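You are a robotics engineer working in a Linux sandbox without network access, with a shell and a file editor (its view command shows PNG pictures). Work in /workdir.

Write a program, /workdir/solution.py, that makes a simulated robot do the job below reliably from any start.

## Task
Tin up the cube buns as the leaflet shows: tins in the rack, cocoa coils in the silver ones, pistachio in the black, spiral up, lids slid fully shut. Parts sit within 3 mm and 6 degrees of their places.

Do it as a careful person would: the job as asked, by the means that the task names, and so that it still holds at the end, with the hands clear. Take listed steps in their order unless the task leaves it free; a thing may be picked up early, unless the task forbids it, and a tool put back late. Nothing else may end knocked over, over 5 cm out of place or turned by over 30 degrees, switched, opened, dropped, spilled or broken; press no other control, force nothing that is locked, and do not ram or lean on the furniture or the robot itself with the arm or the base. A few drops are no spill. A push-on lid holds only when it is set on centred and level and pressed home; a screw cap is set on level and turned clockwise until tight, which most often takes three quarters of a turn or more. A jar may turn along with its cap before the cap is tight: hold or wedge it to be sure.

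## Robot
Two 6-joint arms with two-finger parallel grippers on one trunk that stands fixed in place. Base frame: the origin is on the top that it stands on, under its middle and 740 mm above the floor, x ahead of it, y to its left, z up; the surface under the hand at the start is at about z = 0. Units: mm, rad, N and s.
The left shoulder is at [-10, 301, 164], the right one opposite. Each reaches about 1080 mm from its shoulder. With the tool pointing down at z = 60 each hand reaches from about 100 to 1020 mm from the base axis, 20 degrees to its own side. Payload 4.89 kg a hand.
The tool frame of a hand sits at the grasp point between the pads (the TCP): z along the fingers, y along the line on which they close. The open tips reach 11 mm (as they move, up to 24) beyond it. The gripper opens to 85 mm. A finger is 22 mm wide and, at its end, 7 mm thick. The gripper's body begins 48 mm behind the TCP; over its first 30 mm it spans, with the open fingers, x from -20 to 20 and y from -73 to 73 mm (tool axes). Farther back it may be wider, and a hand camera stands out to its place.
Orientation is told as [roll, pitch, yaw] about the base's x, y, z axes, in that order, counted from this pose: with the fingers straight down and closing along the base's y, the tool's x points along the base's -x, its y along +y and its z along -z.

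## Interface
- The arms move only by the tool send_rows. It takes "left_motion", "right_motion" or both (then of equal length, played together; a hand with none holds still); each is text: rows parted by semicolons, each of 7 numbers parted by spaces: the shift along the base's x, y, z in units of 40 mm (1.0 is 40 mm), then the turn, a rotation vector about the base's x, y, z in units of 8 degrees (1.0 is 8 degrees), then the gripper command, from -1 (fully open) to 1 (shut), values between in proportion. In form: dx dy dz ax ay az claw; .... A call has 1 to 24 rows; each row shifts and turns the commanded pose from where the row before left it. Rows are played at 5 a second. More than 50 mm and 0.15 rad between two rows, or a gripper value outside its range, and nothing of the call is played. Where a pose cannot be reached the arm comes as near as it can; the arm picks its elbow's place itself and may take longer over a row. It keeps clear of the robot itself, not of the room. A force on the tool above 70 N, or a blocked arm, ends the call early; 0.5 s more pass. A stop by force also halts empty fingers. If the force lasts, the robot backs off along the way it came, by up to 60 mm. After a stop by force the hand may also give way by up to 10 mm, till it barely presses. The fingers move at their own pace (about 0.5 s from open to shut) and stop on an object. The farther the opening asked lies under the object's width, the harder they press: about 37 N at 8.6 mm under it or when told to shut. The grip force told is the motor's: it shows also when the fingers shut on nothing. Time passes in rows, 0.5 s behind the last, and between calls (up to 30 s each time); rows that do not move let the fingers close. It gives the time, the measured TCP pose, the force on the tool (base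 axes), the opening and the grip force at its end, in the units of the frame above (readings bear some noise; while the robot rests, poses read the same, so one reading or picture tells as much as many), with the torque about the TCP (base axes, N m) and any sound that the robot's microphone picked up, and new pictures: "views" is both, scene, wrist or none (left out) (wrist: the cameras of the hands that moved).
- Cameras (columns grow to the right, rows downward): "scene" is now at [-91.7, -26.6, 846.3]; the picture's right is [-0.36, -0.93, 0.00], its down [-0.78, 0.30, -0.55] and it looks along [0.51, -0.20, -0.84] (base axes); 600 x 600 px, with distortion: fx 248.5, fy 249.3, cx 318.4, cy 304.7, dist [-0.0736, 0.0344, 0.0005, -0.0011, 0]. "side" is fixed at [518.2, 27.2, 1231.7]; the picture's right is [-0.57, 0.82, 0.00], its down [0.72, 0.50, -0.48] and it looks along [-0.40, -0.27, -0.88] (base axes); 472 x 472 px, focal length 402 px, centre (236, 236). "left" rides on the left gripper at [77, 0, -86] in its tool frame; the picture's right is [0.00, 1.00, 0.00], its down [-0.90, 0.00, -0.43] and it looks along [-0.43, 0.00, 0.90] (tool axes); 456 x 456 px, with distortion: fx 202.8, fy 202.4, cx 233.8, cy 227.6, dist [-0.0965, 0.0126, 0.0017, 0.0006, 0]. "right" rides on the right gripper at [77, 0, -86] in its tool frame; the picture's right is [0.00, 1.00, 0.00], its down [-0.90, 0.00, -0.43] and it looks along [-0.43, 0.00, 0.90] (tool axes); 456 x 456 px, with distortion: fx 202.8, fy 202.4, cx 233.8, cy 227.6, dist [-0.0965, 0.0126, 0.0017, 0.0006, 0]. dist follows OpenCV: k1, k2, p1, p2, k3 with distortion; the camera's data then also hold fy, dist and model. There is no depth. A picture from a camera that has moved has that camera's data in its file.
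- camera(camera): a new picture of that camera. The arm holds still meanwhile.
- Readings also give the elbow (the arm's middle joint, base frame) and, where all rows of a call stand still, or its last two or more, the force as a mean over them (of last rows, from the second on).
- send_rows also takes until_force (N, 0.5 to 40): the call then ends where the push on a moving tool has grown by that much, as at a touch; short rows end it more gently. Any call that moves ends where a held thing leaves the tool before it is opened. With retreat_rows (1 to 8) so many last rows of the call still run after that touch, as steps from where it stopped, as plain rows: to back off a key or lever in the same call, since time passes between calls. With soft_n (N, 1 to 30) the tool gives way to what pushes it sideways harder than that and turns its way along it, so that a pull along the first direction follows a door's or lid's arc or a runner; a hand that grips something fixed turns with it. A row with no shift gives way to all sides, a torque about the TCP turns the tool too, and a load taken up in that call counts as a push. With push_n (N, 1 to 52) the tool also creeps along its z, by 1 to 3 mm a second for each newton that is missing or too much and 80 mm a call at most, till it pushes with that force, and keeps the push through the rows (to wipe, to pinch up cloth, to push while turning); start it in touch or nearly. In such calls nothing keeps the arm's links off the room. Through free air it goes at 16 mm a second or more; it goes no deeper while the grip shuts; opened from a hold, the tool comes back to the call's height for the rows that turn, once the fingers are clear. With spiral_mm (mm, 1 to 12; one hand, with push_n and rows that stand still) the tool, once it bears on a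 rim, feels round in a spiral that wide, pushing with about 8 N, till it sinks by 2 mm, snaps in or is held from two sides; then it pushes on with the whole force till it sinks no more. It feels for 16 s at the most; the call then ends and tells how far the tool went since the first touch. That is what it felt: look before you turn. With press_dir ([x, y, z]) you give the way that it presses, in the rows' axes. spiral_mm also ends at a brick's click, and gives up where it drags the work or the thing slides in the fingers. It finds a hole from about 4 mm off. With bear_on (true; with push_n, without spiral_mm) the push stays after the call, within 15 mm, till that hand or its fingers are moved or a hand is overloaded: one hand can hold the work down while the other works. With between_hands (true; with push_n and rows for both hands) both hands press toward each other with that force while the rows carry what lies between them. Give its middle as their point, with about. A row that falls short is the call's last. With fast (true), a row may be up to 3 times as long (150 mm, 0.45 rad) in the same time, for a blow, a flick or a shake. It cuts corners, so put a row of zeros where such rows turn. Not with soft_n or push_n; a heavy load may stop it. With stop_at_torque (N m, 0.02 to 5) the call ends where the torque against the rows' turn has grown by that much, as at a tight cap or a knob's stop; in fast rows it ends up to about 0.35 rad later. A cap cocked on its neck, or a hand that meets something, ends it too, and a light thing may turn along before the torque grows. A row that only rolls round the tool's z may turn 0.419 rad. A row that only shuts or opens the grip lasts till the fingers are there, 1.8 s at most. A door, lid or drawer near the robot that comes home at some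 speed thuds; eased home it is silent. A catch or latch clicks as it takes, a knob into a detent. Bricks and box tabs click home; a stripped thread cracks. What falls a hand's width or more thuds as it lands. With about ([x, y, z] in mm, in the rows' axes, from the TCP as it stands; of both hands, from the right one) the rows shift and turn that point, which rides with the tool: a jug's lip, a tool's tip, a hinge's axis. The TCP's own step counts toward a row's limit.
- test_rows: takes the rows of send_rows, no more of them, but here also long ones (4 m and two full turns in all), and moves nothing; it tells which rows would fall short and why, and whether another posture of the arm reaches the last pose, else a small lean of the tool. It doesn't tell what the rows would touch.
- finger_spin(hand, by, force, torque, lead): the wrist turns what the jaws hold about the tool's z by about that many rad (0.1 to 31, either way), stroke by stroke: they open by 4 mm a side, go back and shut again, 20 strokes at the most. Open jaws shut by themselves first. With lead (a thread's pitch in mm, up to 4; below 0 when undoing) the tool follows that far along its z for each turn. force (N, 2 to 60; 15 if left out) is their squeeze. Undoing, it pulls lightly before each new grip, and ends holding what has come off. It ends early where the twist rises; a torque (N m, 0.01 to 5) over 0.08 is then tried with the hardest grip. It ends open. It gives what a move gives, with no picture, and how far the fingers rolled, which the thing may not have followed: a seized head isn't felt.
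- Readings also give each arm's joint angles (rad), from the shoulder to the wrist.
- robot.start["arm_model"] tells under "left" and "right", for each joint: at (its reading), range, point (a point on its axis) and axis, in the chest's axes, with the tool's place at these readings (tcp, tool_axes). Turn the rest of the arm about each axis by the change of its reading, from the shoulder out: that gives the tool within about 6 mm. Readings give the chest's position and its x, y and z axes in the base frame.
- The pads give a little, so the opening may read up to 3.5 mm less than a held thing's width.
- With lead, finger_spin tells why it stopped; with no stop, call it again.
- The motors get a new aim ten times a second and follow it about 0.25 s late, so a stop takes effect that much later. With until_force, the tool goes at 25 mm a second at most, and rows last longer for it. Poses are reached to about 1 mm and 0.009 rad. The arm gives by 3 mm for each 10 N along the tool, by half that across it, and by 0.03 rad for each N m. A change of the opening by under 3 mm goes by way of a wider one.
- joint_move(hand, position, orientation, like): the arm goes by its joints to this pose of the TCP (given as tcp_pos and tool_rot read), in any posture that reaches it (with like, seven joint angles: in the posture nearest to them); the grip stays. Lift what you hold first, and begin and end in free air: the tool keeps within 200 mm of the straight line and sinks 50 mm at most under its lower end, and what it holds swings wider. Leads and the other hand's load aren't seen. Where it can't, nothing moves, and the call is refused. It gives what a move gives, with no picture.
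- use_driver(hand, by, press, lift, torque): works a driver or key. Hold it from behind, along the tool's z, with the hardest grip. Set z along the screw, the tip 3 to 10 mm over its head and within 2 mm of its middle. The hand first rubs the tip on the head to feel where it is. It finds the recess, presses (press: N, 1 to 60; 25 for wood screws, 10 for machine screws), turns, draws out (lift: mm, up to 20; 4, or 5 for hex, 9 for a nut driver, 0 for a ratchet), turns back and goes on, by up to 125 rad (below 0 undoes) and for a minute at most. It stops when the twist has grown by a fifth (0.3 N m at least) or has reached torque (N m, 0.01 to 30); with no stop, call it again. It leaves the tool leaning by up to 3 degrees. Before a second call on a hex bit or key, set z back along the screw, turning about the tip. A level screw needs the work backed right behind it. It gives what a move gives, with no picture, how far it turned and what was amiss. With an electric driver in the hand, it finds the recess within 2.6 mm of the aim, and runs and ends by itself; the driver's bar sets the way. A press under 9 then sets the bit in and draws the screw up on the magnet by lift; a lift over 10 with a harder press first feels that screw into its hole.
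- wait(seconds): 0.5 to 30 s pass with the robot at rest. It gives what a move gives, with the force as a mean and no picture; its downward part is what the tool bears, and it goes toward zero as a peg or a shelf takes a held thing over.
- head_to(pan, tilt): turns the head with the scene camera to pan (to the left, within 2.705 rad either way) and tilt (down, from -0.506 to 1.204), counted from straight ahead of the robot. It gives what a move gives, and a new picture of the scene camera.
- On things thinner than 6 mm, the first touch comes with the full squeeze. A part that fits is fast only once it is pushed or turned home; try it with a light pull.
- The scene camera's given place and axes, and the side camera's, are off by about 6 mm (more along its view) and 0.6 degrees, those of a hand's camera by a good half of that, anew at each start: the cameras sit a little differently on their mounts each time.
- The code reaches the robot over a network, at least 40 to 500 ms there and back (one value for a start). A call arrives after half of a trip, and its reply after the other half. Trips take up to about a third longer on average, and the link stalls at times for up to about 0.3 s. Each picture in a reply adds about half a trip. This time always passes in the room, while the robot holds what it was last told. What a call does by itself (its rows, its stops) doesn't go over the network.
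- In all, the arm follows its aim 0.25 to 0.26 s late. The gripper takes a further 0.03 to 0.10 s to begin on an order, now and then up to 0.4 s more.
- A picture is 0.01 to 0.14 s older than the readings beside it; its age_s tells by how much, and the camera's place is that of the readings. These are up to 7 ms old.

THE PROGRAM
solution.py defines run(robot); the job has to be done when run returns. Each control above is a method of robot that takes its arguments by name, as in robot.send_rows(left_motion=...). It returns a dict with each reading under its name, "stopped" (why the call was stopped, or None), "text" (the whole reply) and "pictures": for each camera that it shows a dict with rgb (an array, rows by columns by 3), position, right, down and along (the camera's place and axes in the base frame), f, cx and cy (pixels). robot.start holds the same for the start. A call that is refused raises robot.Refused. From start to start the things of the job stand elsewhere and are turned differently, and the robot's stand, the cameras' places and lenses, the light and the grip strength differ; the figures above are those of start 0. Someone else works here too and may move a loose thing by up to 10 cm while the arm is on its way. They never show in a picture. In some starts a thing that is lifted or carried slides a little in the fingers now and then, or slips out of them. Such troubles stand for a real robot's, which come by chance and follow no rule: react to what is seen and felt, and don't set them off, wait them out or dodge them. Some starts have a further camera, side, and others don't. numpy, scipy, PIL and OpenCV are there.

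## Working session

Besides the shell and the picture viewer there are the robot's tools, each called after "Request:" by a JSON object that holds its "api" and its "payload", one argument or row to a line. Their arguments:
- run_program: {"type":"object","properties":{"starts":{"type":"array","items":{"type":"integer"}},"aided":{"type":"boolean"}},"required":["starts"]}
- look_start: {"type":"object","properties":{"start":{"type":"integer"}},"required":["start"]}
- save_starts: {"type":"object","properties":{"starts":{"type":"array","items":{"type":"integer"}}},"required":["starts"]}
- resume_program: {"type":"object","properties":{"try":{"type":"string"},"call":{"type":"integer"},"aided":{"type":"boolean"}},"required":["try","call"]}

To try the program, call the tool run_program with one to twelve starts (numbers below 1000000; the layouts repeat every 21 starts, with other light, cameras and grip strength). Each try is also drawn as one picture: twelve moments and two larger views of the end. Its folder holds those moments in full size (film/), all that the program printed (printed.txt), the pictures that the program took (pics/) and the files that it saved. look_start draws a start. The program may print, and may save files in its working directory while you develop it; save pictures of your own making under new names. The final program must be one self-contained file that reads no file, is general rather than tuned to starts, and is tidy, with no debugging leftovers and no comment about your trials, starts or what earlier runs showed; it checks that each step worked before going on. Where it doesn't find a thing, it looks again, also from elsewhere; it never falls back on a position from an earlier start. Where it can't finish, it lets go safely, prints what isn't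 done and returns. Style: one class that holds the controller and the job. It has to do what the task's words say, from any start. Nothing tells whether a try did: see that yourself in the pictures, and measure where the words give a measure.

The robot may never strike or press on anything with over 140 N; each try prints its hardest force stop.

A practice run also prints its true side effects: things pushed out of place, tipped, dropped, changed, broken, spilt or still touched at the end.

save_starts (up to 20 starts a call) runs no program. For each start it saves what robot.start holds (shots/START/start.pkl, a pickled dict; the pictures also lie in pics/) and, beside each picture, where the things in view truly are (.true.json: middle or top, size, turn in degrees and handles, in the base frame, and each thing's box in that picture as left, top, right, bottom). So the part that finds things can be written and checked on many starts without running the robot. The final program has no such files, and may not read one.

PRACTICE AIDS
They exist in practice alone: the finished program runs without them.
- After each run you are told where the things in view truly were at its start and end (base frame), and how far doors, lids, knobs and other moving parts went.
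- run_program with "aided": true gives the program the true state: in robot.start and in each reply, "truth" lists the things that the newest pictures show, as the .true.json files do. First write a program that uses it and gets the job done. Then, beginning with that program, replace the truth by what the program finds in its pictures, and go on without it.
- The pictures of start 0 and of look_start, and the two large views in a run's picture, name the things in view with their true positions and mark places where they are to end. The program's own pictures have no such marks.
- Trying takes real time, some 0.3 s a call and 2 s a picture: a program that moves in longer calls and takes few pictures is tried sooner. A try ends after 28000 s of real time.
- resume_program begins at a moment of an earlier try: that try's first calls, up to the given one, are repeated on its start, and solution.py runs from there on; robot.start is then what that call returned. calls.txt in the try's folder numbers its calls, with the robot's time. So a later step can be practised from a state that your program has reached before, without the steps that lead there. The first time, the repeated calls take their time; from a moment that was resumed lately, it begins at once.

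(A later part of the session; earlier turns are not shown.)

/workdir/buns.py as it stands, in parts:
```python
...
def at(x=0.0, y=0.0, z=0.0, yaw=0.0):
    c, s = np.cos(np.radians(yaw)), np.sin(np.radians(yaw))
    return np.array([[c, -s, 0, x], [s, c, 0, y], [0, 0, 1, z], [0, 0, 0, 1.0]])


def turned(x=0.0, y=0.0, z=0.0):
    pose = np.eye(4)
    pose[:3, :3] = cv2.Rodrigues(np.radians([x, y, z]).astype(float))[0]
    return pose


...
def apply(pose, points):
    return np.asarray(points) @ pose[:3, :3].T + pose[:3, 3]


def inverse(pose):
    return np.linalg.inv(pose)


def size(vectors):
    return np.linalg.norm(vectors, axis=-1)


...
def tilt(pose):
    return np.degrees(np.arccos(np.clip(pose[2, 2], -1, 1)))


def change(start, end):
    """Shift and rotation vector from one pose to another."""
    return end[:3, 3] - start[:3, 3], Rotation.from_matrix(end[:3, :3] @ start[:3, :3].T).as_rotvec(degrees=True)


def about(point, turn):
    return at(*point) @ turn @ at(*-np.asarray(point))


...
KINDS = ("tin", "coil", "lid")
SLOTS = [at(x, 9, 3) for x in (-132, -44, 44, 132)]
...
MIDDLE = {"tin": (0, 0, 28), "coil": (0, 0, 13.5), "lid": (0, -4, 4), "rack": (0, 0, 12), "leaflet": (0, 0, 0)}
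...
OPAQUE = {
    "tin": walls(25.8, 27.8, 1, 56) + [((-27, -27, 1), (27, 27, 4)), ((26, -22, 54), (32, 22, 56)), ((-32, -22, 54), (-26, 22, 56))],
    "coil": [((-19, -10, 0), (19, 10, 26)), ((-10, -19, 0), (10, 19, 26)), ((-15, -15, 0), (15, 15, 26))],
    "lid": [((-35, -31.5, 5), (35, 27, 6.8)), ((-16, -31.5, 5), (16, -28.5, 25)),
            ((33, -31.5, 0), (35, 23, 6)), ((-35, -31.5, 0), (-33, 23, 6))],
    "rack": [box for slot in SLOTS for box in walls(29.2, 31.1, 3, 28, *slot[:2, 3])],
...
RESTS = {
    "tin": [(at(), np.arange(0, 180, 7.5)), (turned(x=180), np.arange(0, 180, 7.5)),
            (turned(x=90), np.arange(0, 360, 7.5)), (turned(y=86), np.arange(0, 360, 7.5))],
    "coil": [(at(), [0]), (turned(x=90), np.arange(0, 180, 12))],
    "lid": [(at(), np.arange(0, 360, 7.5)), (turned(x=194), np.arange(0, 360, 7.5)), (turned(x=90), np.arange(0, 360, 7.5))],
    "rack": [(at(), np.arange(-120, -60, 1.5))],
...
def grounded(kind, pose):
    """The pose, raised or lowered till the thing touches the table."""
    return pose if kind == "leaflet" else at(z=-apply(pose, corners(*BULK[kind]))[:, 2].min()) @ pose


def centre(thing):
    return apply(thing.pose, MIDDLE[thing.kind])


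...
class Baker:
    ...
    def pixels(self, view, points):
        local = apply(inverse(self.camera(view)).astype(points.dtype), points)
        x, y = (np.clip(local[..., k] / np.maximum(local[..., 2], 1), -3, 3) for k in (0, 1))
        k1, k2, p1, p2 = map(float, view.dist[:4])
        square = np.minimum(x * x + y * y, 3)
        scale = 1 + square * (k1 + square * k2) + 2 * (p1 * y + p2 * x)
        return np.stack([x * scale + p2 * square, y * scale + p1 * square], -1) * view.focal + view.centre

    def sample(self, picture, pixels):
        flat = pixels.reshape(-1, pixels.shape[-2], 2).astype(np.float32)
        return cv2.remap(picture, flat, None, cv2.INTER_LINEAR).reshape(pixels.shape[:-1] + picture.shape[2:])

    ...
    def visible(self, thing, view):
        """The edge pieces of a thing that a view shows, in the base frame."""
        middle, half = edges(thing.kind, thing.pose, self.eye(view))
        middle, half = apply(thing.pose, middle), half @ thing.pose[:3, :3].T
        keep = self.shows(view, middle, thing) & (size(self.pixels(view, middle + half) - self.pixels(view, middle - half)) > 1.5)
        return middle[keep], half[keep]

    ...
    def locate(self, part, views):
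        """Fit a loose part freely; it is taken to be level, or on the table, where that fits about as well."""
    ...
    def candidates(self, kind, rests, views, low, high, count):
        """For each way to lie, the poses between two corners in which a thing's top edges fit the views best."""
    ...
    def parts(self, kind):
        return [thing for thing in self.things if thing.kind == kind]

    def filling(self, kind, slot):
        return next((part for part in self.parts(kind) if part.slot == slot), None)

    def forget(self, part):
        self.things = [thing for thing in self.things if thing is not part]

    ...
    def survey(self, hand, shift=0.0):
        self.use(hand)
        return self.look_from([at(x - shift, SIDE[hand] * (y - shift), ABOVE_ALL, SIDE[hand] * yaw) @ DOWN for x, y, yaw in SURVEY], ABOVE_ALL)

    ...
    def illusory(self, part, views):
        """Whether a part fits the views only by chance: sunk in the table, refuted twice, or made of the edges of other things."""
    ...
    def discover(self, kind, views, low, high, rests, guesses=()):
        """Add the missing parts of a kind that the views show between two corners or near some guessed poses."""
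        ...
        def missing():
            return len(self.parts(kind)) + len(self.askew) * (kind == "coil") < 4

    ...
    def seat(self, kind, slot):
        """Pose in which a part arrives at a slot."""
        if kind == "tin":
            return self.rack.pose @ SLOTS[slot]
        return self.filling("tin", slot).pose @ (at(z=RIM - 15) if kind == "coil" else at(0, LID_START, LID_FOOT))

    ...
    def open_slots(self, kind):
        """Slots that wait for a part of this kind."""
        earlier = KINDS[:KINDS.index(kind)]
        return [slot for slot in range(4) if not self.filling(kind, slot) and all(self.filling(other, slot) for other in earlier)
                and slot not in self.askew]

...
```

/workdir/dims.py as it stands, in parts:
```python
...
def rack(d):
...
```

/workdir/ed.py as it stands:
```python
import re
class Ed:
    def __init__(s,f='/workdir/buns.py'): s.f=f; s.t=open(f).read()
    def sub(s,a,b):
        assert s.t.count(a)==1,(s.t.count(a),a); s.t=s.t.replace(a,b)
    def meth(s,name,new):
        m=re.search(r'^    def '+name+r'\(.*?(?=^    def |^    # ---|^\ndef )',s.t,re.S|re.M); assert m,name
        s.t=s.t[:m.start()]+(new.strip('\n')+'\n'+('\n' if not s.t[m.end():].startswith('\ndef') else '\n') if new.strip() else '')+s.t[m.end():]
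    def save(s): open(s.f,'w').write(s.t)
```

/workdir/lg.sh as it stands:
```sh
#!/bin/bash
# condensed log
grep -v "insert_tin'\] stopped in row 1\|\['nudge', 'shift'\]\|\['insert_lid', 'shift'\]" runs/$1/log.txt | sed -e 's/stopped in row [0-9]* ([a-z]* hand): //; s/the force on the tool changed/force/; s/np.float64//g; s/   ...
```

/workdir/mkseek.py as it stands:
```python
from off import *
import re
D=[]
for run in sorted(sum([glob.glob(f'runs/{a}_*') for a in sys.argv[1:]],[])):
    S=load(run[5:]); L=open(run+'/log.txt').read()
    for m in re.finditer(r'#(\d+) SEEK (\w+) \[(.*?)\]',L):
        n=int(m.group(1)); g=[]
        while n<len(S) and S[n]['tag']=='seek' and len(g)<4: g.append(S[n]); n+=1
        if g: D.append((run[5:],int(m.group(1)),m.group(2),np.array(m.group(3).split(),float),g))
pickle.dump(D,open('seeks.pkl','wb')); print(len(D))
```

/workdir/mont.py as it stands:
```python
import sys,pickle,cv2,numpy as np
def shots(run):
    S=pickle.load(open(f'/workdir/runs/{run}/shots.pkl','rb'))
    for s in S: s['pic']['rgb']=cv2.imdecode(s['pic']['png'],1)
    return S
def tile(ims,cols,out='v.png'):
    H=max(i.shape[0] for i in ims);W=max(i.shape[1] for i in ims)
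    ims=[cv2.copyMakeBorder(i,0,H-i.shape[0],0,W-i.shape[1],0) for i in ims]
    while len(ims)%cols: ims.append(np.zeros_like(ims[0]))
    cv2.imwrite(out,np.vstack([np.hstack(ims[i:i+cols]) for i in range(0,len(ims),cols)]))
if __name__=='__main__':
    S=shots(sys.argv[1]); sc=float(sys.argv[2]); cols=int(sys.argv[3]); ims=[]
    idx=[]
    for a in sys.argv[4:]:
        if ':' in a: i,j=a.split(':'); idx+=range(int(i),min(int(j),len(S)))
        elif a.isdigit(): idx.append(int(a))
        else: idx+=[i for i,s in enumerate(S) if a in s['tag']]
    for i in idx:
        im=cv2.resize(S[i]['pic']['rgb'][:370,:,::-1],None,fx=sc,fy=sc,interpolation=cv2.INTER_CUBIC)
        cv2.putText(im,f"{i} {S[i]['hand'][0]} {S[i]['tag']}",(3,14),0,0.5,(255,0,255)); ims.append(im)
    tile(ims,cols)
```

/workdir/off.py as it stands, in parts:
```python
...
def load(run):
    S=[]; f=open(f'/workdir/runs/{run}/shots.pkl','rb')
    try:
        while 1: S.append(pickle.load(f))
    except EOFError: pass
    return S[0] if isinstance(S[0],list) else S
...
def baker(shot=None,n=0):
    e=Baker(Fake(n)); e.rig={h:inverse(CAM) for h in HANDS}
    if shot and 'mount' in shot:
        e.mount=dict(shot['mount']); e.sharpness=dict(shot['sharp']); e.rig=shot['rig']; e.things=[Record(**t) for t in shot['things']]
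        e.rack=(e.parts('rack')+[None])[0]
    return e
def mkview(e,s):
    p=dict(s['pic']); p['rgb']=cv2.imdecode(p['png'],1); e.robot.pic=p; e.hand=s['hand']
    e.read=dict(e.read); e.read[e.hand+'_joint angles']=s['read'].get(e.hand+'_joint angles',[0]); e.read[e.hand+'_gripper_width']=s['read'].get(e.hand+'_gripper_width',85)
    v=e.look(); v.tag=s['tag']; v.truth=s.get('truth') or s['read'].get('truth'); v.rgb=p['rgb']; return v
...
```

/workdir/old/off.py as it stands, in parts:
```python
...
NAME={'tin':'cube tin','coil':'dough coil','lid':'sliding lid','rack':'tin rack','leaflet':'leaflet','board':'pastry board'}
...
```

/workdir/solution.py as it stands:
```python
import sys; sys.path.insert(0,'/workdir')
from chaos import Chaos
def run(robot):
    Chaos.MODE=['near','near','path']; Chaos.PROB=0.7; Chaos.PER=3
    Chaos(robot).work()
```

```bash
cd /workdir; python mkseek.py 019 020 021 023 024; cat > t39.py <<'E'
from off import *
D=pickle.load(open('seeks.pkl','rb')); seen=set()
for run,n,kind,pt,g in D:
    e=baker(g[-1])
    R=[t for s in g for t in s['truth'] if 'rack' in t['name']]
    for t in {tuple(t['centre']):t for s in g[-1:] for t in s['truth'] if NAME[kind] in t['name']}.values():
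        l=apply(inverse(e.rack.pose),t['centre'])
        key=(run,kind,tuple((np.array(t['centre'])/6).round()))
        if key in seen or t['tilt']<8 or abs(l[0])>230 or abs(l[1])>95: continue
        seen.add(key); k=int(np.argmin([abs(l[0]-s[0,3]) for s in SLOTS]))
        print(run,n,kind,'slot',k,'rel',(l-SLOTS[k][:3,3]).round(),'tilt',t['tilt'],'tin' if e.filling('tin',k) else '', {k:v for k,v in t.items() if k in('size','turn')})
E
python t39.py; python - <<'E'
import pickle
D=pickle.load(open('/workdir/seeks.pkl','rb'))
print(D[-1][4][0]['truth'][0])
E
```

```text
020_start8 124 lid slot 3 rel [ -6. -52.  29.] tilt 50 tin {'size': [70.0, 63.0, 25.0]}
021_start1 40 tin slot 1 rel [-31.  77.  33.] tilt 90  {'size': [64.0, 56.0, 56.0]}
021_start6 30 tin slot 0 rel [-84. -62.  25.] tilt 180  {'size': [64.0, 56.0, 56.0]}
021_start6 100 coil slot 3 rel [ 8. 75. 11.] tilt 180 tin {'size': [43.0, 43.0, 27.0]}
021_start6 183 lid slot 0 rel [ 26. -53.  28.] tilt 43 tin {'size': [70.0, 63.0, 25.0]}
021_start6 194 lid slot 0 rel [ 26. -55.  27.] tilt 41 tin {'size': [70.0, 63.0, 25.0]}
023_start73 76 coil slot 1 rel [-3.  5. 25.] tilt 90 tin {'size': [43.0, 43.0, 27.0]}
{'name': 'tin rack', 'centre': [129.0, 9.0, 15.0], 'size': [360.0, 94.0, 29.0], 'yaw': -88.0, 'tilt': 0, 'foot_top_z': [0.0, 29.0]}Traceback (most recent call last):
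  File "/workdir/mkseek.py", line 5, in <module>
    S=load(run[5:]); L=open(run+'/log.txt').read()
  File "/workdir/off.py", line 9, in load
    S=[]; f=open(f'/workdir/runs/{run}/shots.pkl','rb')
            ~~~~^^^^^^^^^^^^^^^^^^^^^^^^^^^^^^^^^^^^^^^
FileNotFoundError: [Errno 2] No such file or directory: '/workdir/runs/019_start23/shots.pkl'
```

```bash
cd /workdir; ls runs/*/shots.pkl | cut -d/ -f2 | tr '\n' ' '; df -h /workdir | tail -1; python mkseek.py 020 021 023 024; python t39.py
```

```text
010_start0 010_start8 011_start0 011_start1 011_start11 011_start8 014_start23 014_start24 014_start25 014_start26 014_start28 014_start30 014_start31 014_start33 014_start35 014_start36 014_start38 014_start39 016_start0 016_start12 017_start0 017_start12 018_start22 018_start23 018_start25 018_start26 018_start27 018_start28 018_start30 018_start31 018_start35 018_start36 018_start38 018_start39 020_start11 020_start13 020_start16 020_start19 020_start20 020_start23 020_start3 020_start8 021_start1 021_start6 021_start9 023_start63 023_start64 023_start65 023_start66 023_start67 023_start68 023_start69 023_start70 023_start71 023_start72 023_start73 023_start74 024_start85 024_start88 024_start91 024_start95 /dev/vda        252G  6.7G   75G   9% /
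255
020_start8 124 lid slot 3 rel [ -6. -52.  29.] tilt 50 tin {'size': [70.0, 63.0, 25.0]}
021_start1 40 tin slot 1 rel [-31.  77.  33.] tilt 90  {'size': [64.0, 56.0, 56.0]}
021_start6 30 tin slot 0 rel [-84. -62.  25.] tilt 180  {'size': [64.0, 56.0, 56.0]}
021_start6 100 coil slot 3 rel [ 8. 75. 11.] tilt 180 tin {'size': [43.0, 43.0, 27.0]}
021_start6 183 lid slot 0 rel [ 26. -53.  28.] tilt 43 tin {'size': [70.0, 63.0, 25.0]}
021_start6 194 lid slot 0 rel [ 26. -55.  27.] tilt 41 tin {'size': [70.0, 63.0, 25.0]}
023_start73 76 coil slot 1 rel [-3.  5. 25.] tilt 90 tin {'size': [43.0, 43.0, 27.0]}
024_start85 68 coil slot 2 rel [-1. -5. 25.] tilt 90 tin {'size': [43.0, 43.0, 28.0]}
024_start85 83 tin slot 2 rel [ 4. -0. 38.] tilt 30  {'size': [64.0, 56.0, 56.0]}
024_start85 146 coil slot 2 rel [-32.  52.  18.] tilt 90  {'size': [43.0, 43.0, 27.0]}
024_start85 178 coil slot 1 rel [-1. 12. 25.] tilt 90 tin {'size': [43.0, 43.0, 27.0]}
024_start88 47 tin slot 1 rel [ 1. -1. 39.] tilt 33  {'size': [64.0, 56.0, 56.0]}
024_start88 72 tin slot 1 rel [ 1. -3. 39.] tilt 32  {'size': [64.0, 56.0, 56.0]}
024_start88 90 tin slot 1 rel [-1.  2. 39.] tilt 39  {'size': [64.0, 56.0, 56.0]}
024_start88 107 tin slot 1 rel [ 1.  2. 39.] tilt 38  {'size': [64.0, 56.0, 56.0]}
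024_start88 128 tin slot 1 rel [ 2.  3. 39.] tilt 38  {'size': [64.0, 56.0, 56.0]}
024_start88 145 tin slot 1 rel [ 2.  2. 39.] tilt 38  {'size': [64.0, 56.0, 56.0]}
024_start88 158 tin slot 1 rel [ 1.  2. 39.] tilt 37  {'size': [64.0, 56.0, 56.0]}
024_start88 247 coil slot 2 rel [-2. -3. 25.] tilt 90 tin {'size': [43.0, 43.0, 28.0]}
024_start91 50 coil slot 0 rel [-12.  -1.  25.] tilt 90 tin {'size': [43.0, 43.0, 28.0]}
024_start91 66 coil slot 0 rel [-12.   2.  25.] tilt 90  {'size': [43.0, 43.0, 28.0]}
024_start91 92 tin slot 0 rel [ 0.  1. 30.] tilt 86  {'size': [64.0, 56.0, 56.0]}
024_start91 164 coil slot 1 rel [-1. 12. 25.] tilt 90 tin {'size': [43.0, 43.0, 27.0]}
024_start95 36 tin slot 1 rel [-3.  1. 39.] tilt 39  {'size': [64.0, 56.0, 56.0]}
024_start95 49 tin slot 3 rel [-40.  -2.  54.] tilt 90  {'size': [64.0, 56.0, 56.0]}
024_start95 49 tin slot 1 rel [42. -9. 53.] tilt 122  {'size': [64.0, 56.0, 56.0]}
024_start95 61 tin slot 2 rel [-25. -34.  45.] tilt 148  {'size': [64.0, 56.0, 56.0]}
024_start95 78 tin slot 2 rel [-28. -71.  28.] tilt 83  {'size': [64.0, 56.0, 56.0]}
024_start95 153 coil slot 3 rel [-4. 61. 15.] tilt 166 tin {'size': [43.0, 43.0, 27.0]}
024_start95 164 coil slot 0 rel [-6.  3. 25.] tilt 90 tin {'size': [43.0, 43.0, 28.0]}
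024_start95 223 lid slot 3 rel [ 51. -15.  34.] tilt 67 tin {'size': [70.0, 63.0, 25.0]}
024_start95 246 lid slot 3 rel [68. -9. 23.] tilt 25 tin {'size': [70.0, 63.0, 25.0]}
```

```bash
cd /workdir; cat > t40.py <<'E'
from off import *
D=pickle.load(open('seeks.pkl','rb')); OFF={'tin':28,'coil':13.7,'lid':12.7}
cases=[('020_start8',124),('021_start6',183),('021_start6',194),('024_start85',83),('024_start88',47),('024_start88',72),('024_start88',90),('024_start88',107),('024_start91',92),('024_start95',36),('024_start95',49),('024_start95',61),('024_start95',78),('024_start95',223),('024_start95',246)]
for run,n,kind,pt,g in D:
    if (run,n) not in cases: continue
    e=baker(g[-1]); V=[]
    for s in g:
        v=mkview(e,s)
        if all(size(change(v.tool,o.tool)[0])>10 for o in V): V.append(v)
    T=list({tuple(t['centre']):t for s in g for t in s['truth'] if NAME[kind] in t['name'] and all(size(centre(p)-t['centre'])>12 for p in e.parts(kind)) and (abs(t['centre'][:2]-pt[:2])<220).all()}.values())
    R=[]; t0=time.time()
    Y=np.arange(0,360,7.5)
    if kind=='tin': rests=[(at(z=z)@grounded(kind,about(MIDDLE[kind],turn)),Y) for z in (3,) for turn in (turned(x=35),turned(y=35),turned(x=90),turned(y=86))]
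    else: rests=[(at(z=1)@grounded(kind,about(MIDDLE[kind],turn)),Y) for a in (25,45,65) for turn in (turned(x=a),turned(x=-a),turned(y=a),turned(y=-a))]
    C=e.candidates(kind,rests,V,pt[:2]-150,pt[:2]+150,4)
    nC=len(C)
    if kind=='tin':
        for slot in e.open_slots(kind):
            if size(e.seat(kind,slot)[:2,3]-pt[:2])<110:
                C+=[e.seat(kind,slot)@at(z=z,yaw=side)@turned(y=lean)@at(z=-28,yaw=spin) for side in range(0,360,90) for spin in (0,90) for z,lean in ((39,35),(30,88))]
    for i,pose in enumerate(C):
        p=Record(kind=kind,pose=pose,slot=None,sort=None); q=e.locate(p,V); N=sum(len(e.visible(p,v)[0]) for v in V)
        near=[t for t in T if size(apply(p.pose,(0,0,OFF[kind]))-t['centre'])<8]
        ok=0 if not near else 2 if abs(near[0]['tilt']-tilt(p.pose))<12 else 1
        R.append((ok,q,(q-.5)*N,tilt(p.pose),'C' if i<nC else 'G','ill' if q>.55 and e.illusory(p,V) else ''))
    f=lambda k,src='CG':'%.2f/%3.0f/t%-3.0f%s %-3s'%max([r[1:] for r in R if r[0]==k and r[4] in src],key=lambda r:r[1]) if any(r[0]==k and r[4] in src for r in R) else '-'.ljust(18)
    print(run[9:],n,len(V),kind,'true t',[t['tilt'] for t in T],'\tright',f(2,'C'),f(2,'G'),'turned',f(1),'false',f(0),round(time.time()-t0))
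E
python t40.py
```

```text
8 124 4 lid true t [50] 	right 0.68/ 36/t48 C     -                  turned -                  false 0.48/ -2/t73 C     5
6 183 4 lid true t [43] 	right 0.72/ 47/t43 C     -                  turned -                  false 0.51/  2/t70 C     6
6 194 4 lid true t [90] 	right -                  -                  turned -                  false 0.51/  1/t74 C     4
85 83 4 tin true t [30] 	right -                  0.83/ 83/t30 G     turned 0.49/ -2/t84 G     false 0.49/ -2/t86 G     4
88 47 4 tin true t [33] 	right -                  0.89/112/t32 G     turned 0.47/ -6/t83 G     false 0.64/ 22/t98 G ill 5
88 72 4 tin true t [0] 	right -                  -                  turned 0.56/ 11/t93 C     false 0.56/  8/t84 C ill 2
88 90 4 tin true t [0] 	right -                  -                  turned 0.62/ 24/t87 C ill false 0.48/ -2/t85 C     2
88 107 3 tin true t [0] 	right -                  -                  turned 0.69/ 26/t91 C ill false 0.49/ -2/t92 C     1
91 92 4 tin true t [86] 	right -                  0.71/ 29/t96 G ill turned 0.37/-36/t34 G     false 0.51/  1/t96 C     4
95 36 4 tin true t [39] 	right -                  0.73/ 64/t39 G     turned 0.36/-20/t93 G     false 0.47/ -4/t90 G     7
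95 49 4 tin true t [90, 122] 	right -                  -                  turned -                  false 0.47/ -3/t86 G     7
95 61 4 tin true t [90, 148] 	right 0.54/ 10/t89 C     -                  turned 0.34/-41/t26 C     false 0.57/ 10/t87 G ill 5
95 78 3 tin true t [86] 	right 0.60/ 18/t88 C     -                  turned -                  false 0.72/ 28/t88 C     2
95 223 4 lid true t [67] 	right -                  -                  turned -                  false 0.54/  3/t62 C     5
95 246 3 lid true t [165] 	right -                  -                  turned 0.44/ -8/t29 C     false 0.68/ 27/t25 C ill 5
```

```bash
cd /workdir; ./lg.sh 024_start88 200 | sed -n 5,62p
```

```text
147 #28 PLAN tin (260.7,196.5,0.0 y98 t0) -> 0 right lean 0/0 w 56 cost 15 
169 #30 inspect 0.97 0.87 (260.7,196.4,0.0 y98 t0) [ 0. -0.1 0. ] ERR[-0.3 0.4 -0. ] tilt0
180 #30 CHAOS drop tin near [287.4 90.9 129.6]
180 #30 BACK OUT holding False the held thing left the tool
182 #30 SEEK tin [287.4 90.9 129.6]
194 #34 discover tin [] 
194 #34 discover tin ['(287.4,91.3,29.3 y90 t0) s0 q0.94 l-0.7 ERR[0.4 0.3 0.3] tilt0'] 
194 #34 truth [([287.0, 91.0, 57.0], 0), ([427.0, 231.0, 28.0], 0)]
194 #34 PLAN tin (287.4,91.3,29.3 y90 t0) -> 0 right lean 0/0 w 56 cost 15 
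222 #36 inspect 0.84 0.82 (287.1,91.2,29.3 y90 t0) [-0.3 -0.1 -0. ] ERR[0.1 0.2 0.3] tilt0
232 #37 hold q0.71 [ 0.6 0.9 -1.2] [-0. -0.3 0.1] w 56.0 rack q1.02 [-0. 0.] ERR[-0.5 -0.3 0.4] tilt0 
246 #39 verify tin True q-1.00 [-1.1 0.5 0. ] [0. 0. 0.1] rack q0.97 [-0.2 0. ] ERR[0.7 1.6 0. ] tilt0
246 #39 PLAN tin (426.8,230.9,0.0 y102 t0) -> 1 right lean 0/0 w 56 cost 15 
253 #41 inspect 0.74 0.74 (426.8,231.0,0.0 y102 t0) [-0. 0.1 0. ] ERR[-0.2 -0. 0. ] tilt0
265 #41 CHAOS drop tin near [236. -11.4 130.2]
265 #41 BACK OUT holding False the held thing left the tool
267 #41 SEEK tin [236. -11.4 130.2]
278 #45 discover tin [] 
278 #45 discover tin ['(236.9,-11.4,29.6 y91 t0) s1 q0.96 l-1.9 ERR[-0.1 0.6 0.6] tilt0'] 
278 #45 truth [([261.0, 82.0, 31.0], 0), ([237.0, -12.0, 57.0], 0)]
278 #45 PLAN tin (236.9,-11.4,29.6 y91 t0) -> 1 right lean 0/0 w 56 cost 15 
302 #47 inspect 0.82 0.74 (236.7,-11.3,29.5 y91 t0) [-0.2 0.1 -0. ] ERR[-0.3 0.7 0.5] tilt0
313 #47 CHAOS drop tin near [269.4 -4. 131.4]
313 #47 BACK OUT holding False the held thing left the tool
315 #47 SEEK tin [269.4 -4. 131.4]
327 #51 discover tin [] 
327 #51 discover tin [] 
372 #58 discover tin ['(83.0,-608.1,33.1 y-87 t85) s1 q0.79 l-0.2 ERR[-177. -630. -6.5] tilt33'] 
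372 #58 truth [([261.0, 82.0, 31.0], 0), ([260.0, -6.0, 42.0], 33)]
372 #58 PLAN tin (305.7,324.0,0.0 y3 t0) -> 2 right lean 0/0 w 56 cost 16 
384 #60 inspect 1.01 0.94 (305.8,324.3,0.0 y3 t0) [0.1 0.3 0. ] ERR[-0.2 0.3 0. ] tilt0
396 #61 hold q0.74 [-1.8 1. 0.1] [ 0.1 -1.5 0.1] w 55.9 rack q0.10 [0. 0.] ERR[-0.5 -0.5 0.9] tilt2 
396 #61 BACK OUT holding True the rack has moved
407 #61 stop ['back_out', 'put_down'] force [306.4 324.6 53. ] F [ 0.9 -1.2 -0.3] w 55.9 []
411 #61 REGAIN RACK
454 #72 rack (235.3,-187.6,0.0 y-88 t0) 0.45 ERR[ 0.3 -0.6 0. ] tilt0
454 #72 SEEK tin [306.2 323.7 102.3]
470 #76 discover tin ['(307.8,325.2,0.0 y3 t0) s0 q1.00 l-0.3 ERR[-0.2 0.2 -0. ] tilt0'] 
470 #76 truth [([170.0, 313.0, 28.0], 0), ([308.0, 325.0, 28.0], 0)]
470 #76 PLAN tin (307.8,325.2,0.0 y3 t0) -> 2 right lean 0/0 w 56 cost 29 
487 #78 inspect 1.04 0.98 (308.1,324.8,0.0 y3 t0) [ 0.2 -0.3 0. ] ERR[ 0.1 -0.2 0. ] tilt0
501 #79 hold q0.69 [0. 0.3 0.4] [ 0. -0. -0.] w 55.9 rack q0.23 [0. 0.] ERR[-0.8 -0. -0.4] tilt0 
501 #79 BACK OUT holding True the rack has moved
512 #79 stop ['back_out', 'put_down'] force [307.7 323.6 52.4] F [ 0. -0.6 0.4] w 55.9 []
516 #79 REGAIN RACK
562 #90 rack (223.1,-201.2,0.0 y-86 t0) 0.45 ERR[ 0.1 -0.2 0. ] tilt0
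562 #90 SEEK tin [308.1 323.2 103.4]
578 #94 discover tin ['(307.9,324.0,0.0 y3 t0) s0 q1.00 l-0.3 ERR[-0.1 1. 0. ] tilt0'] 
578 #94 truth [([170.0, 313.0, 28.0], 0), ([308.0, 323.0, 28.0], 0)]
578 #94 PLAN tin (307.9,324.0,0.0 y3 t0) -> 2 right lean 15/15 w 56 cost 31 
589 #96 inspect 0.93 0.84 (308.0,323.8,0.0 y3 t0) [ 0. -0.1 0. ] ERR[-0. 0.8 -0. ] tilt0
602 #97 hold q0.70 [0. 0.3 0.3] [ 0. 0.4 -0. ] w 55.9 rack q0.14 [ 0. -0.] ERR[-0.3 0.1 1.4] tilt0 
602 #97 BACK OUT holding True the rack has moved
613 #97 stop ['back_out', 'put_down'] force [309.8 323.4 55.3] F [0. 0.4 0.5] w 55.9 []
617 #97 REGAIN RACK
659 #107 rack (217.1,-342.3,0.0 y-84 t0) 0.45 ERR[ 0.1 -0.3 0. ] tilt0
659 #107 SEEK tin [309.9 324.2 106.3]
682 #111 discover tin ['(306.7,323.6,0.0 y3 t0) s0 q0.96 l-0.0 ERR[-0.3 0.6 0. ] tilt0'] 
```

```bash
cd /workdir; python off.py 024_start88 1.3 4 51:58; cat mont.py
```

```text
import sys,pickle,cv2,numpy as np
def shots(run):
    S=pickle.load(open(f'/workdir/runs/{run}/shots.pkl','rb'))
    for s in S: s['pic']['rgb']=cv2.imdecode(s['pic']['png'],1)
    return S
def tile(ims,cols,out='v.png'):
    H=max(i.shape[0] for i in ims);W=max(i.shape[1] for i in ims)
    ims=[cv2.copyMakeBorder(i,0,H-i.shape[0],0,W-i.shape[1],0) for i in ims]
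    while len(ims)%cols: ims.append(np.zeros_like(ims[0]))
    cv2.imwrite(out,np.vstack([np.hstack(ims[i:i+cols]) for i in range(0,len(ims),cols)]))
if __name__=='__main__':
    S=shots(sys.argv[1]); sc=float(sys.argv[2]); cols=int(sys.argv[3]); ims=[]
    idx=[]
    for a in sys.argv[4:]:
        if ':' in a: i,j=a.split(':'); idx+=range(int(i),min(int(j),len(S)))
        elif a.isdigit(): idx.append(int(a))
        else: idx+=[i for i,s in enumerate(S) if a in s['tag']]
    for i in idx:
        im=cv2.resize(S[i]['pic']['rgb'][:370,:,::-1],None,fx=sc,fy=sc,interpolation=cv2.INTER_CUBIC)
        cv2.putText(im,f"{i} {S[i]['hand'][0]} {S[i]['tag']}",(3,14),0,0.5,(255,0,255)); ims.append(im)
    tile(ims,cols)
```

View /workdir/v.png

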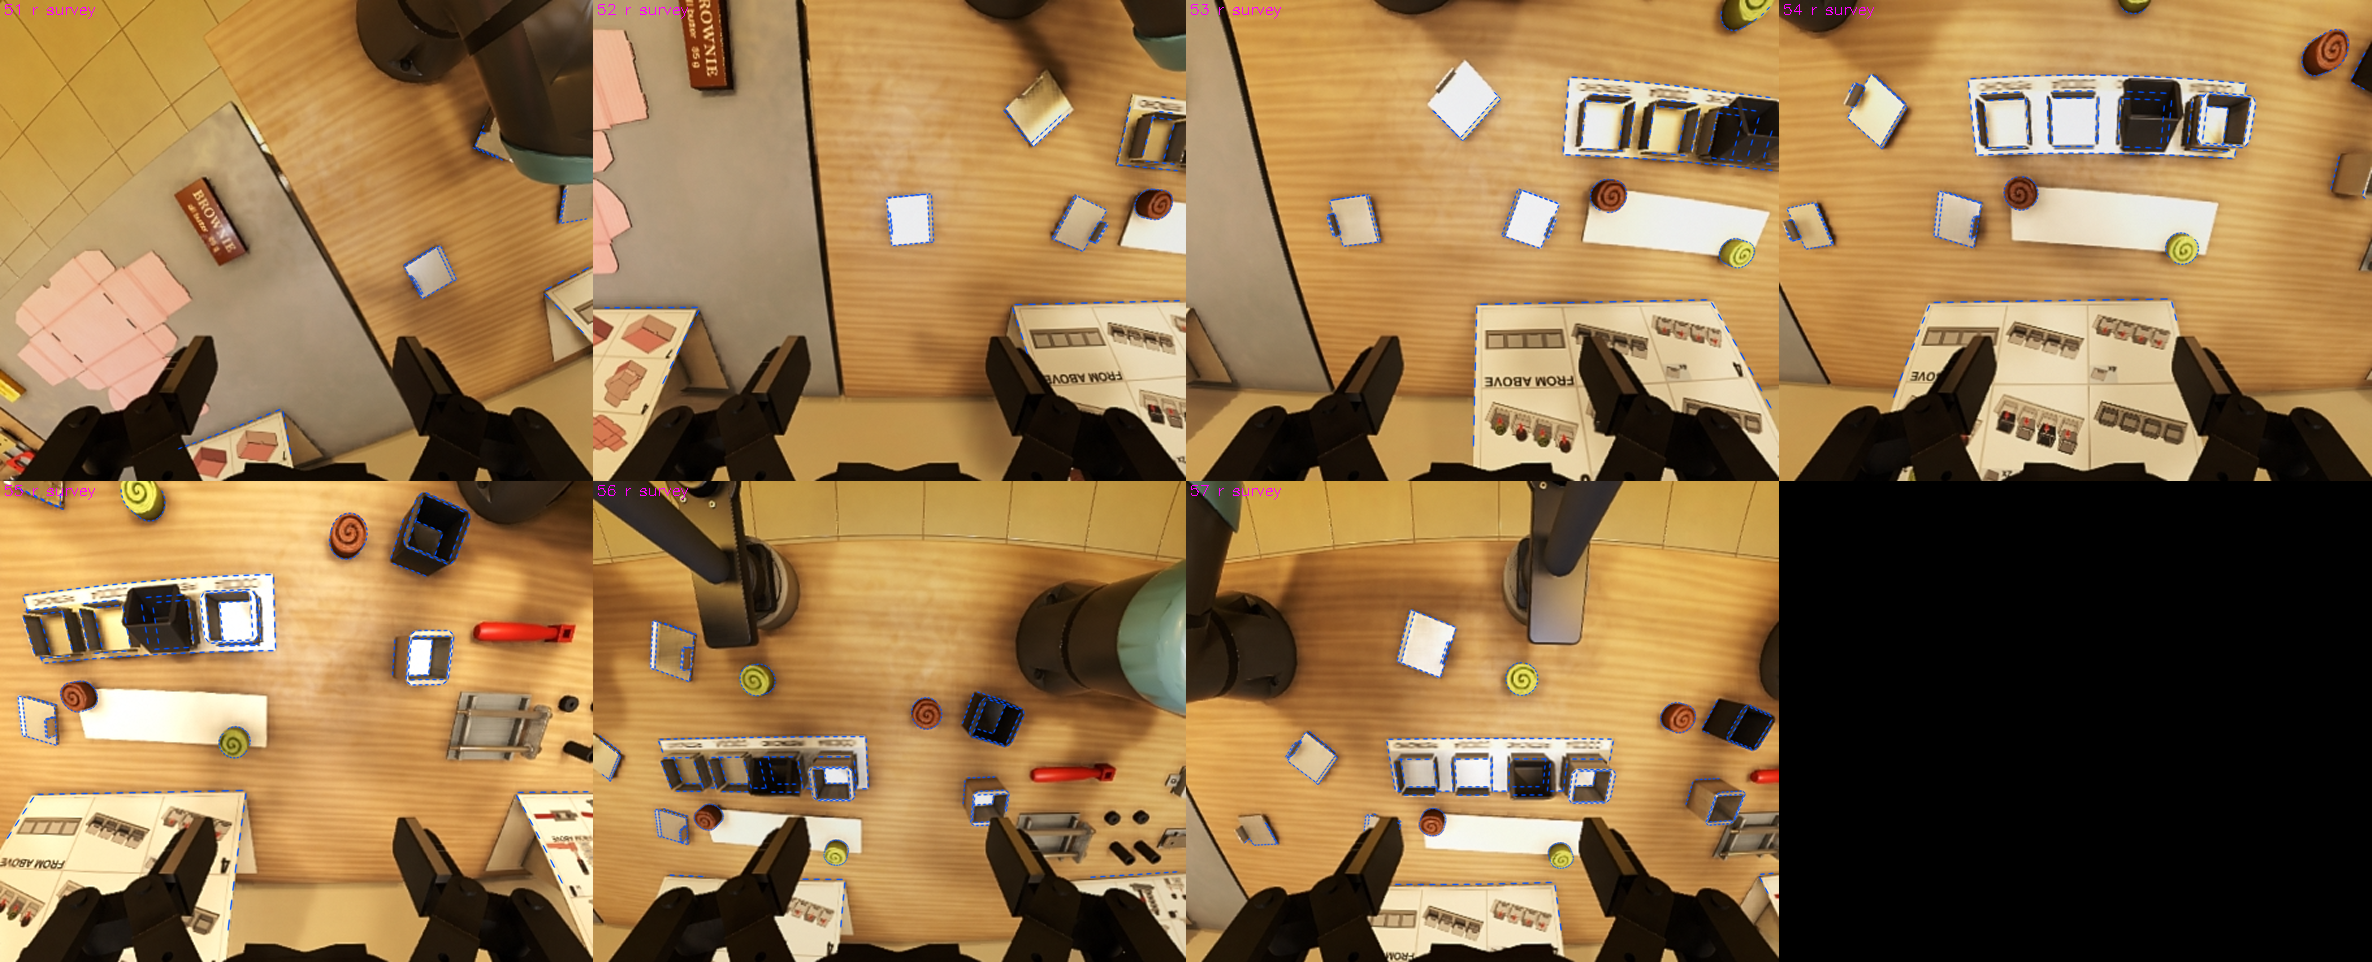

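```bash
cd /workdir; cp buns.py old/buns_v5.py; cat > e6.py <<'E'
from ed import Ed
e=Ed()
e.meth('illusory','''
    def illusory(self, part, views):
        """Whether a part fits the views only by chance: sunk in the table, refuted before, or made of the edges of other things."""
        refuted = sum(size(centre(part) - point) < 20 for point in self.illusions) > 1
        witnesses = sum(len(self.visible(part, view)[0]) > 8 for view in views)
        if grounded(part.kind, part.pose)[2, 3] > part.pose[2, 3] + 6 or tilt(part.pose) > 30 and (refuted or witnesses < 2):
            return True
        borrowed = []
        for view in views:
            mask = np.zeros_like(view.clear)
            for thing in [thing for thing in self.things if thing.kind in OPAQUE] + [part]:
                middle, half = self.visible(thing, view)
                lines = self.pixels(view, np.stack([middle - half, middle, middle + half], 1))
                if thing is not part:
                    cv2.polylines(mask, list(lines.round().astype(np.int32)), False, 1, 4)
                elif len(lines):
                    borrowed += list(self.sample(mask, lines).min(1))
        return np.mean(borrowed or [1]) > 0.45
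''')
e.meth('rests','''
    def rests(self, kind, *heights, ways=RESTS):
        return [(at(z=z) @ grounded(kind, about(MIDDLE[kind], turn)), yaws) for z in heights for turn, yaws in ways[kind]]
''')
e.meth('rack_guesses','''
    def rack_guesses(self, kind, point):
        """Poses in which a tin or a lid that fell near a point may lie in or on its slot."""
        seats = [self.seat(kind, slot) for slot in self.open_slots(kind)]
        if kind == "tin":
            ways = [at(), at(z=25)] + [at(z=39, yaw=side) @ turned(y=35) @ at(z=-28, yaw=spin)
                                       for side, spin in product(range(0, 360, 90), (0, 90))]
        else:
            ways = [at(0, y, z) for y, z in product(range(0, 60, 6), (0, 5)) if kind == "lid"]
        return [seat @ way for seat in seats if size(seat[:2, 3] - point[:2]) < 110 for way in ways]
''')
e.sub('''    "leaflet": [(turned(x=63.1), np.arange(-110, -70, 1.0))],
}
''','''    "leaflet": [(turned(x=63.1), np.arange(-110, -70, 1.0))],
}
# The ways in which a part can lean on something else.
LEANS = {kind: [(turned(*angle * np.array(axis)), np.arange(0, 360, 7.5)) for angle in angles for axis in axes]
         for kind, angles, axes in (("tin", (35, 60, 120, 150), ((1, 0), (0, 1))), ("coil", (25, 50), ((1, 0),)),
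                                    ("lid", (25, 45, 65), ((1, 0), (-1, 0), (0, 1), (0, -1))))}
''')
e.sub('''            self.discover(kind, views, point[:2] - 150, point[:2] + 150, self.rests(kind, 12, 28, 42, 58))
''','''            self.discover(kind, views, point[:2] - 150, point[:2] + 150, self.rests(kind, 12, 28, 42, 58))
        if missing():
            self.discover(kind, views, point[:2] - 150, point[:2] + 150, self.rests(kind, 2, ways=LEANS))
''')
e.sub('''self.survey(hand, 50), (-60, -850), (680, 850), self.rests(kind, 2))''','''self.survey(hand, 50), (-30, -850), (680, 850), self.rests(kind, 2))''')
e.meth('high','''
    def on_rack(self, part):
        return part.slot is None and (abs(apply(inverse(self.rack.pose), centre(part))[:2]) < (195, 65)).all()

    def high(self, plan):
        """Height of the tool at which the part in it clears the rack and all that is or may be on it."""
        part, grip = plan.part, plan.grip.pose[:3, 3]
        others = [thing for thing in self.things if thing.kind in KINDS and thing is not part]
        lift = 120 if len(others) < 11 or any(map(self.on_rack, others)) else 100 if part.kind == "lid" else 80
        return lift + max(grip[2], size(grip - MIDDLE[part.kind]) + 35 * (tilt(part.pose) > 30))
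''')
e.sub('''[part for part in loose if centre(part)[2] > 45]''','''[part for part in loose if self.on_rack(part)]''')
e.sub('''                    self.searches[kind] += 1
                    self.things = [thing for thing in self.things if thing.kind != kind or thing.slot is not None]
''','''                    self.searches[kind] += 1
                    for part in self.parts(kind):
                        if part.slot is None:
                            self.illusions.append(centre(part))
                            self.forget(part)
''')
e.save()
E
python e6.py; cat > t41.py <<'E'
from off import *
D=pickle.load(open('seeks.pkl','rb')); OFF={'tin':28,'coil':13.7,'lid':12.7}
part=int(sys.argv[1])
for run,n,kind,pt,g in D[part::2]:
    if (run=='021_start9' and n>170) or (run=='023_start72' and n>80): continue
    e=baker(g[-1]); V=[]
    for s in g:
        v=mkview(e,s)
        if all(size(change(v.tool,o.tool)[0])>10 for o in V): V.append(v)
    T=list({tuple(t['centre']):t for s in g for t in s['truth'] if NAME[kind] in t['name'] and all(size(centre(p)-t['centre'])>12 for p in e.parts(kind)) and (abs(t['centre'][:2]-pt[:2])<220).all()}.values())
    old=e.parts(kind); res=''
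    for k,(r,rests,gs) in enumerate([(220,e.rests(kind,2),e.rack_guesses(kind,pt)),(150,e.rests(kind,12,28,42,58),()),(150,e.rests(kind,2,ways=LEANS),())]):
        if len(e.parts(kind))<4:
            before=e.parts(kind); e.discover(kind,V,pt[:2]-r,pt[:2]+r,rests,gs)
            for p in e.parts(kind):
                if not any(p is o for o in before):
                    near=[t for t in T if size(apply(p.pose,(0,0,OFF[kind]))-t['centre'])<12]
                    ok='FALSE' if not near else 'ok' if abs(near[0]['tilt']-tilt(p.pose))<12 else 'TURNED'
                    res+=f' [{k} {ok} q{p.score:.2f} t{tilt(p.pose):.0f} z{centre(p)[2]:.0f}]'
    if not res.startswith(' [0 ok') or res.count('[')>1: print(run[2:],n,len(V),kind,'true',[(t['tilt'],t['centre'][2]) for t in T],res,flush=True)
E
(OMP_NUM_THREADS=1 timeout 570 python t41.py 0 > a.txt 2>&1 &  OMP_NUM_THREADS=1 timeout 570 python t41.py 1 > b.txt 2>&1; wait); sort a.txt b.txt
```

```text
0_start8 124 4 lid true [(50, 32.0)]  [2 ok q0.67 t49 z27]
0_start8 145 3 lid true [(4, 15.0)]  [0 FALSE q0.78 t0 z51]
0_start8 149 2 lid true [(4, 15.0)]  [0 FALSE q0.68 t0 z49]
0_start8 153 3 lid true [(4, 15.0)]  [0 FALSE q0.64 t166 z22]
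1_start1 40 3 tin true [] 
1_start1 63 4 tin true [] 
1_start1 69 4 tin true [] 
1_start6 158 1 lid true [(172, 9.0)]  [2 FALSE q0.62 t21 z15]
1_start6 183 4 lid true [(43, 31.0)]  [2 ok q0.72 t43 z22]
1_start6 200 4 lid true [(41, 30.0)] 
1_start6 220 2 lid true [] 
1_start6 226 3 lid true []  [0 FALSE q0.63 t164 z23]
1_start6 232 4 lid true [] 
1_start6 250 4 lid true [(41, 30.0), (0, 67.0)]  [2 ok q0.68 t41 z23]
1_start6 268 4 lid true [(41, 30.0)]  [2 ok q0.69 t41 z22]
1_start6 286 4 lid true [(41, 30.0)]  [2 ok q0.68 t41 z23]
1_start6 30 4 tin true [(180, 28.0)]  [0 TURNED q0.72 t90 z27]
1_start6 63 4 tin true [(86, 30.0)] 
1_start9 105 4 tin true [] 
1_start9 111 4 tin true [] 
1_start9 122 4 tin true [] 
1_start9 128 4 tin true [] 
1_start9 134 4 tin true [] 
1_start9 145 4 tin true [] 
1_start9 151 4 tin true [] 
1_start9 157 4 tin true [] 
1_start9 163 4 tin true [] 
1_start9 40 4 tin true [(180, 28.0)]  [0 TURNED q0.81 t90 z29]
1_start9 46 2 tin true [(86, 30.0)]  [1 FALSE q0.71 t87 z97]
1_start9 58 4 tin true [] 
1_start9 64 3 tin true [(180, 28.0), (86, 30.0)]  [0 TURNED q0.90 t90 z28]
1_start9 76 2 tin true [(86, 30.0), (86, 30.0)]  [0 TURNED q0.93 t175 z30]
3_start64 78 4 lid true [(0, 13.0), (0, 13.0)]  [0 ok q0.85 t0 z4] [0 ok q0.82 t0 z4]
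3_start68 90 3 lid true [(0, 13.0), (0, 13.0)]  [0 ok q1.00 t0 z4] [0 ok q0.79 t0 z4]
3_start72 33 4 tin true [(1, 159.0), (1, 160.0), (0, 160.0), (0, 162.0)]  [1 FALSE q0.63 t4 z68]
3_start72 39 4 tin true [(1, 159.0), (1, 160.0), (1, 159.0), (1, 158.0)] 
3_start73 104 4 coil true [] 
3_start73 76 3 coil true [(90, 28.0)] 
4_start85 101 4 coil true [] 
4_start85 111 4 tin true [(30, 41.0)] 
4_start85 178 4 coil true [(90, 28.0)] 
4_start85 30 4 tin true [(0, 57.0)]  [1 ok q0.98 t0 z57]
4_start85 36 4 tin true [(0, 57.0)]  [1 ok q0.97 t0 z57]
4_start85 42 4 tin true [(0, 57.0)]  [1 ok q0.96 t0 z57]
4_start85 68 4 coil true [(90, 28.0)] 
4_start88 30 4 tin true [(0, 57.0)]  [1 ok q0.94 t0 z57]
4_start88 41 4 tin true [(0, 57.0)]  [1 ok q0.96 t0 z58]
```

```bash
cd /workdir; printf "import sys; sys.path.insert(0,'/workdir')\nfrom dev import run\n" > solution.py; python -c "import dev"
```

```text
(no output)
```

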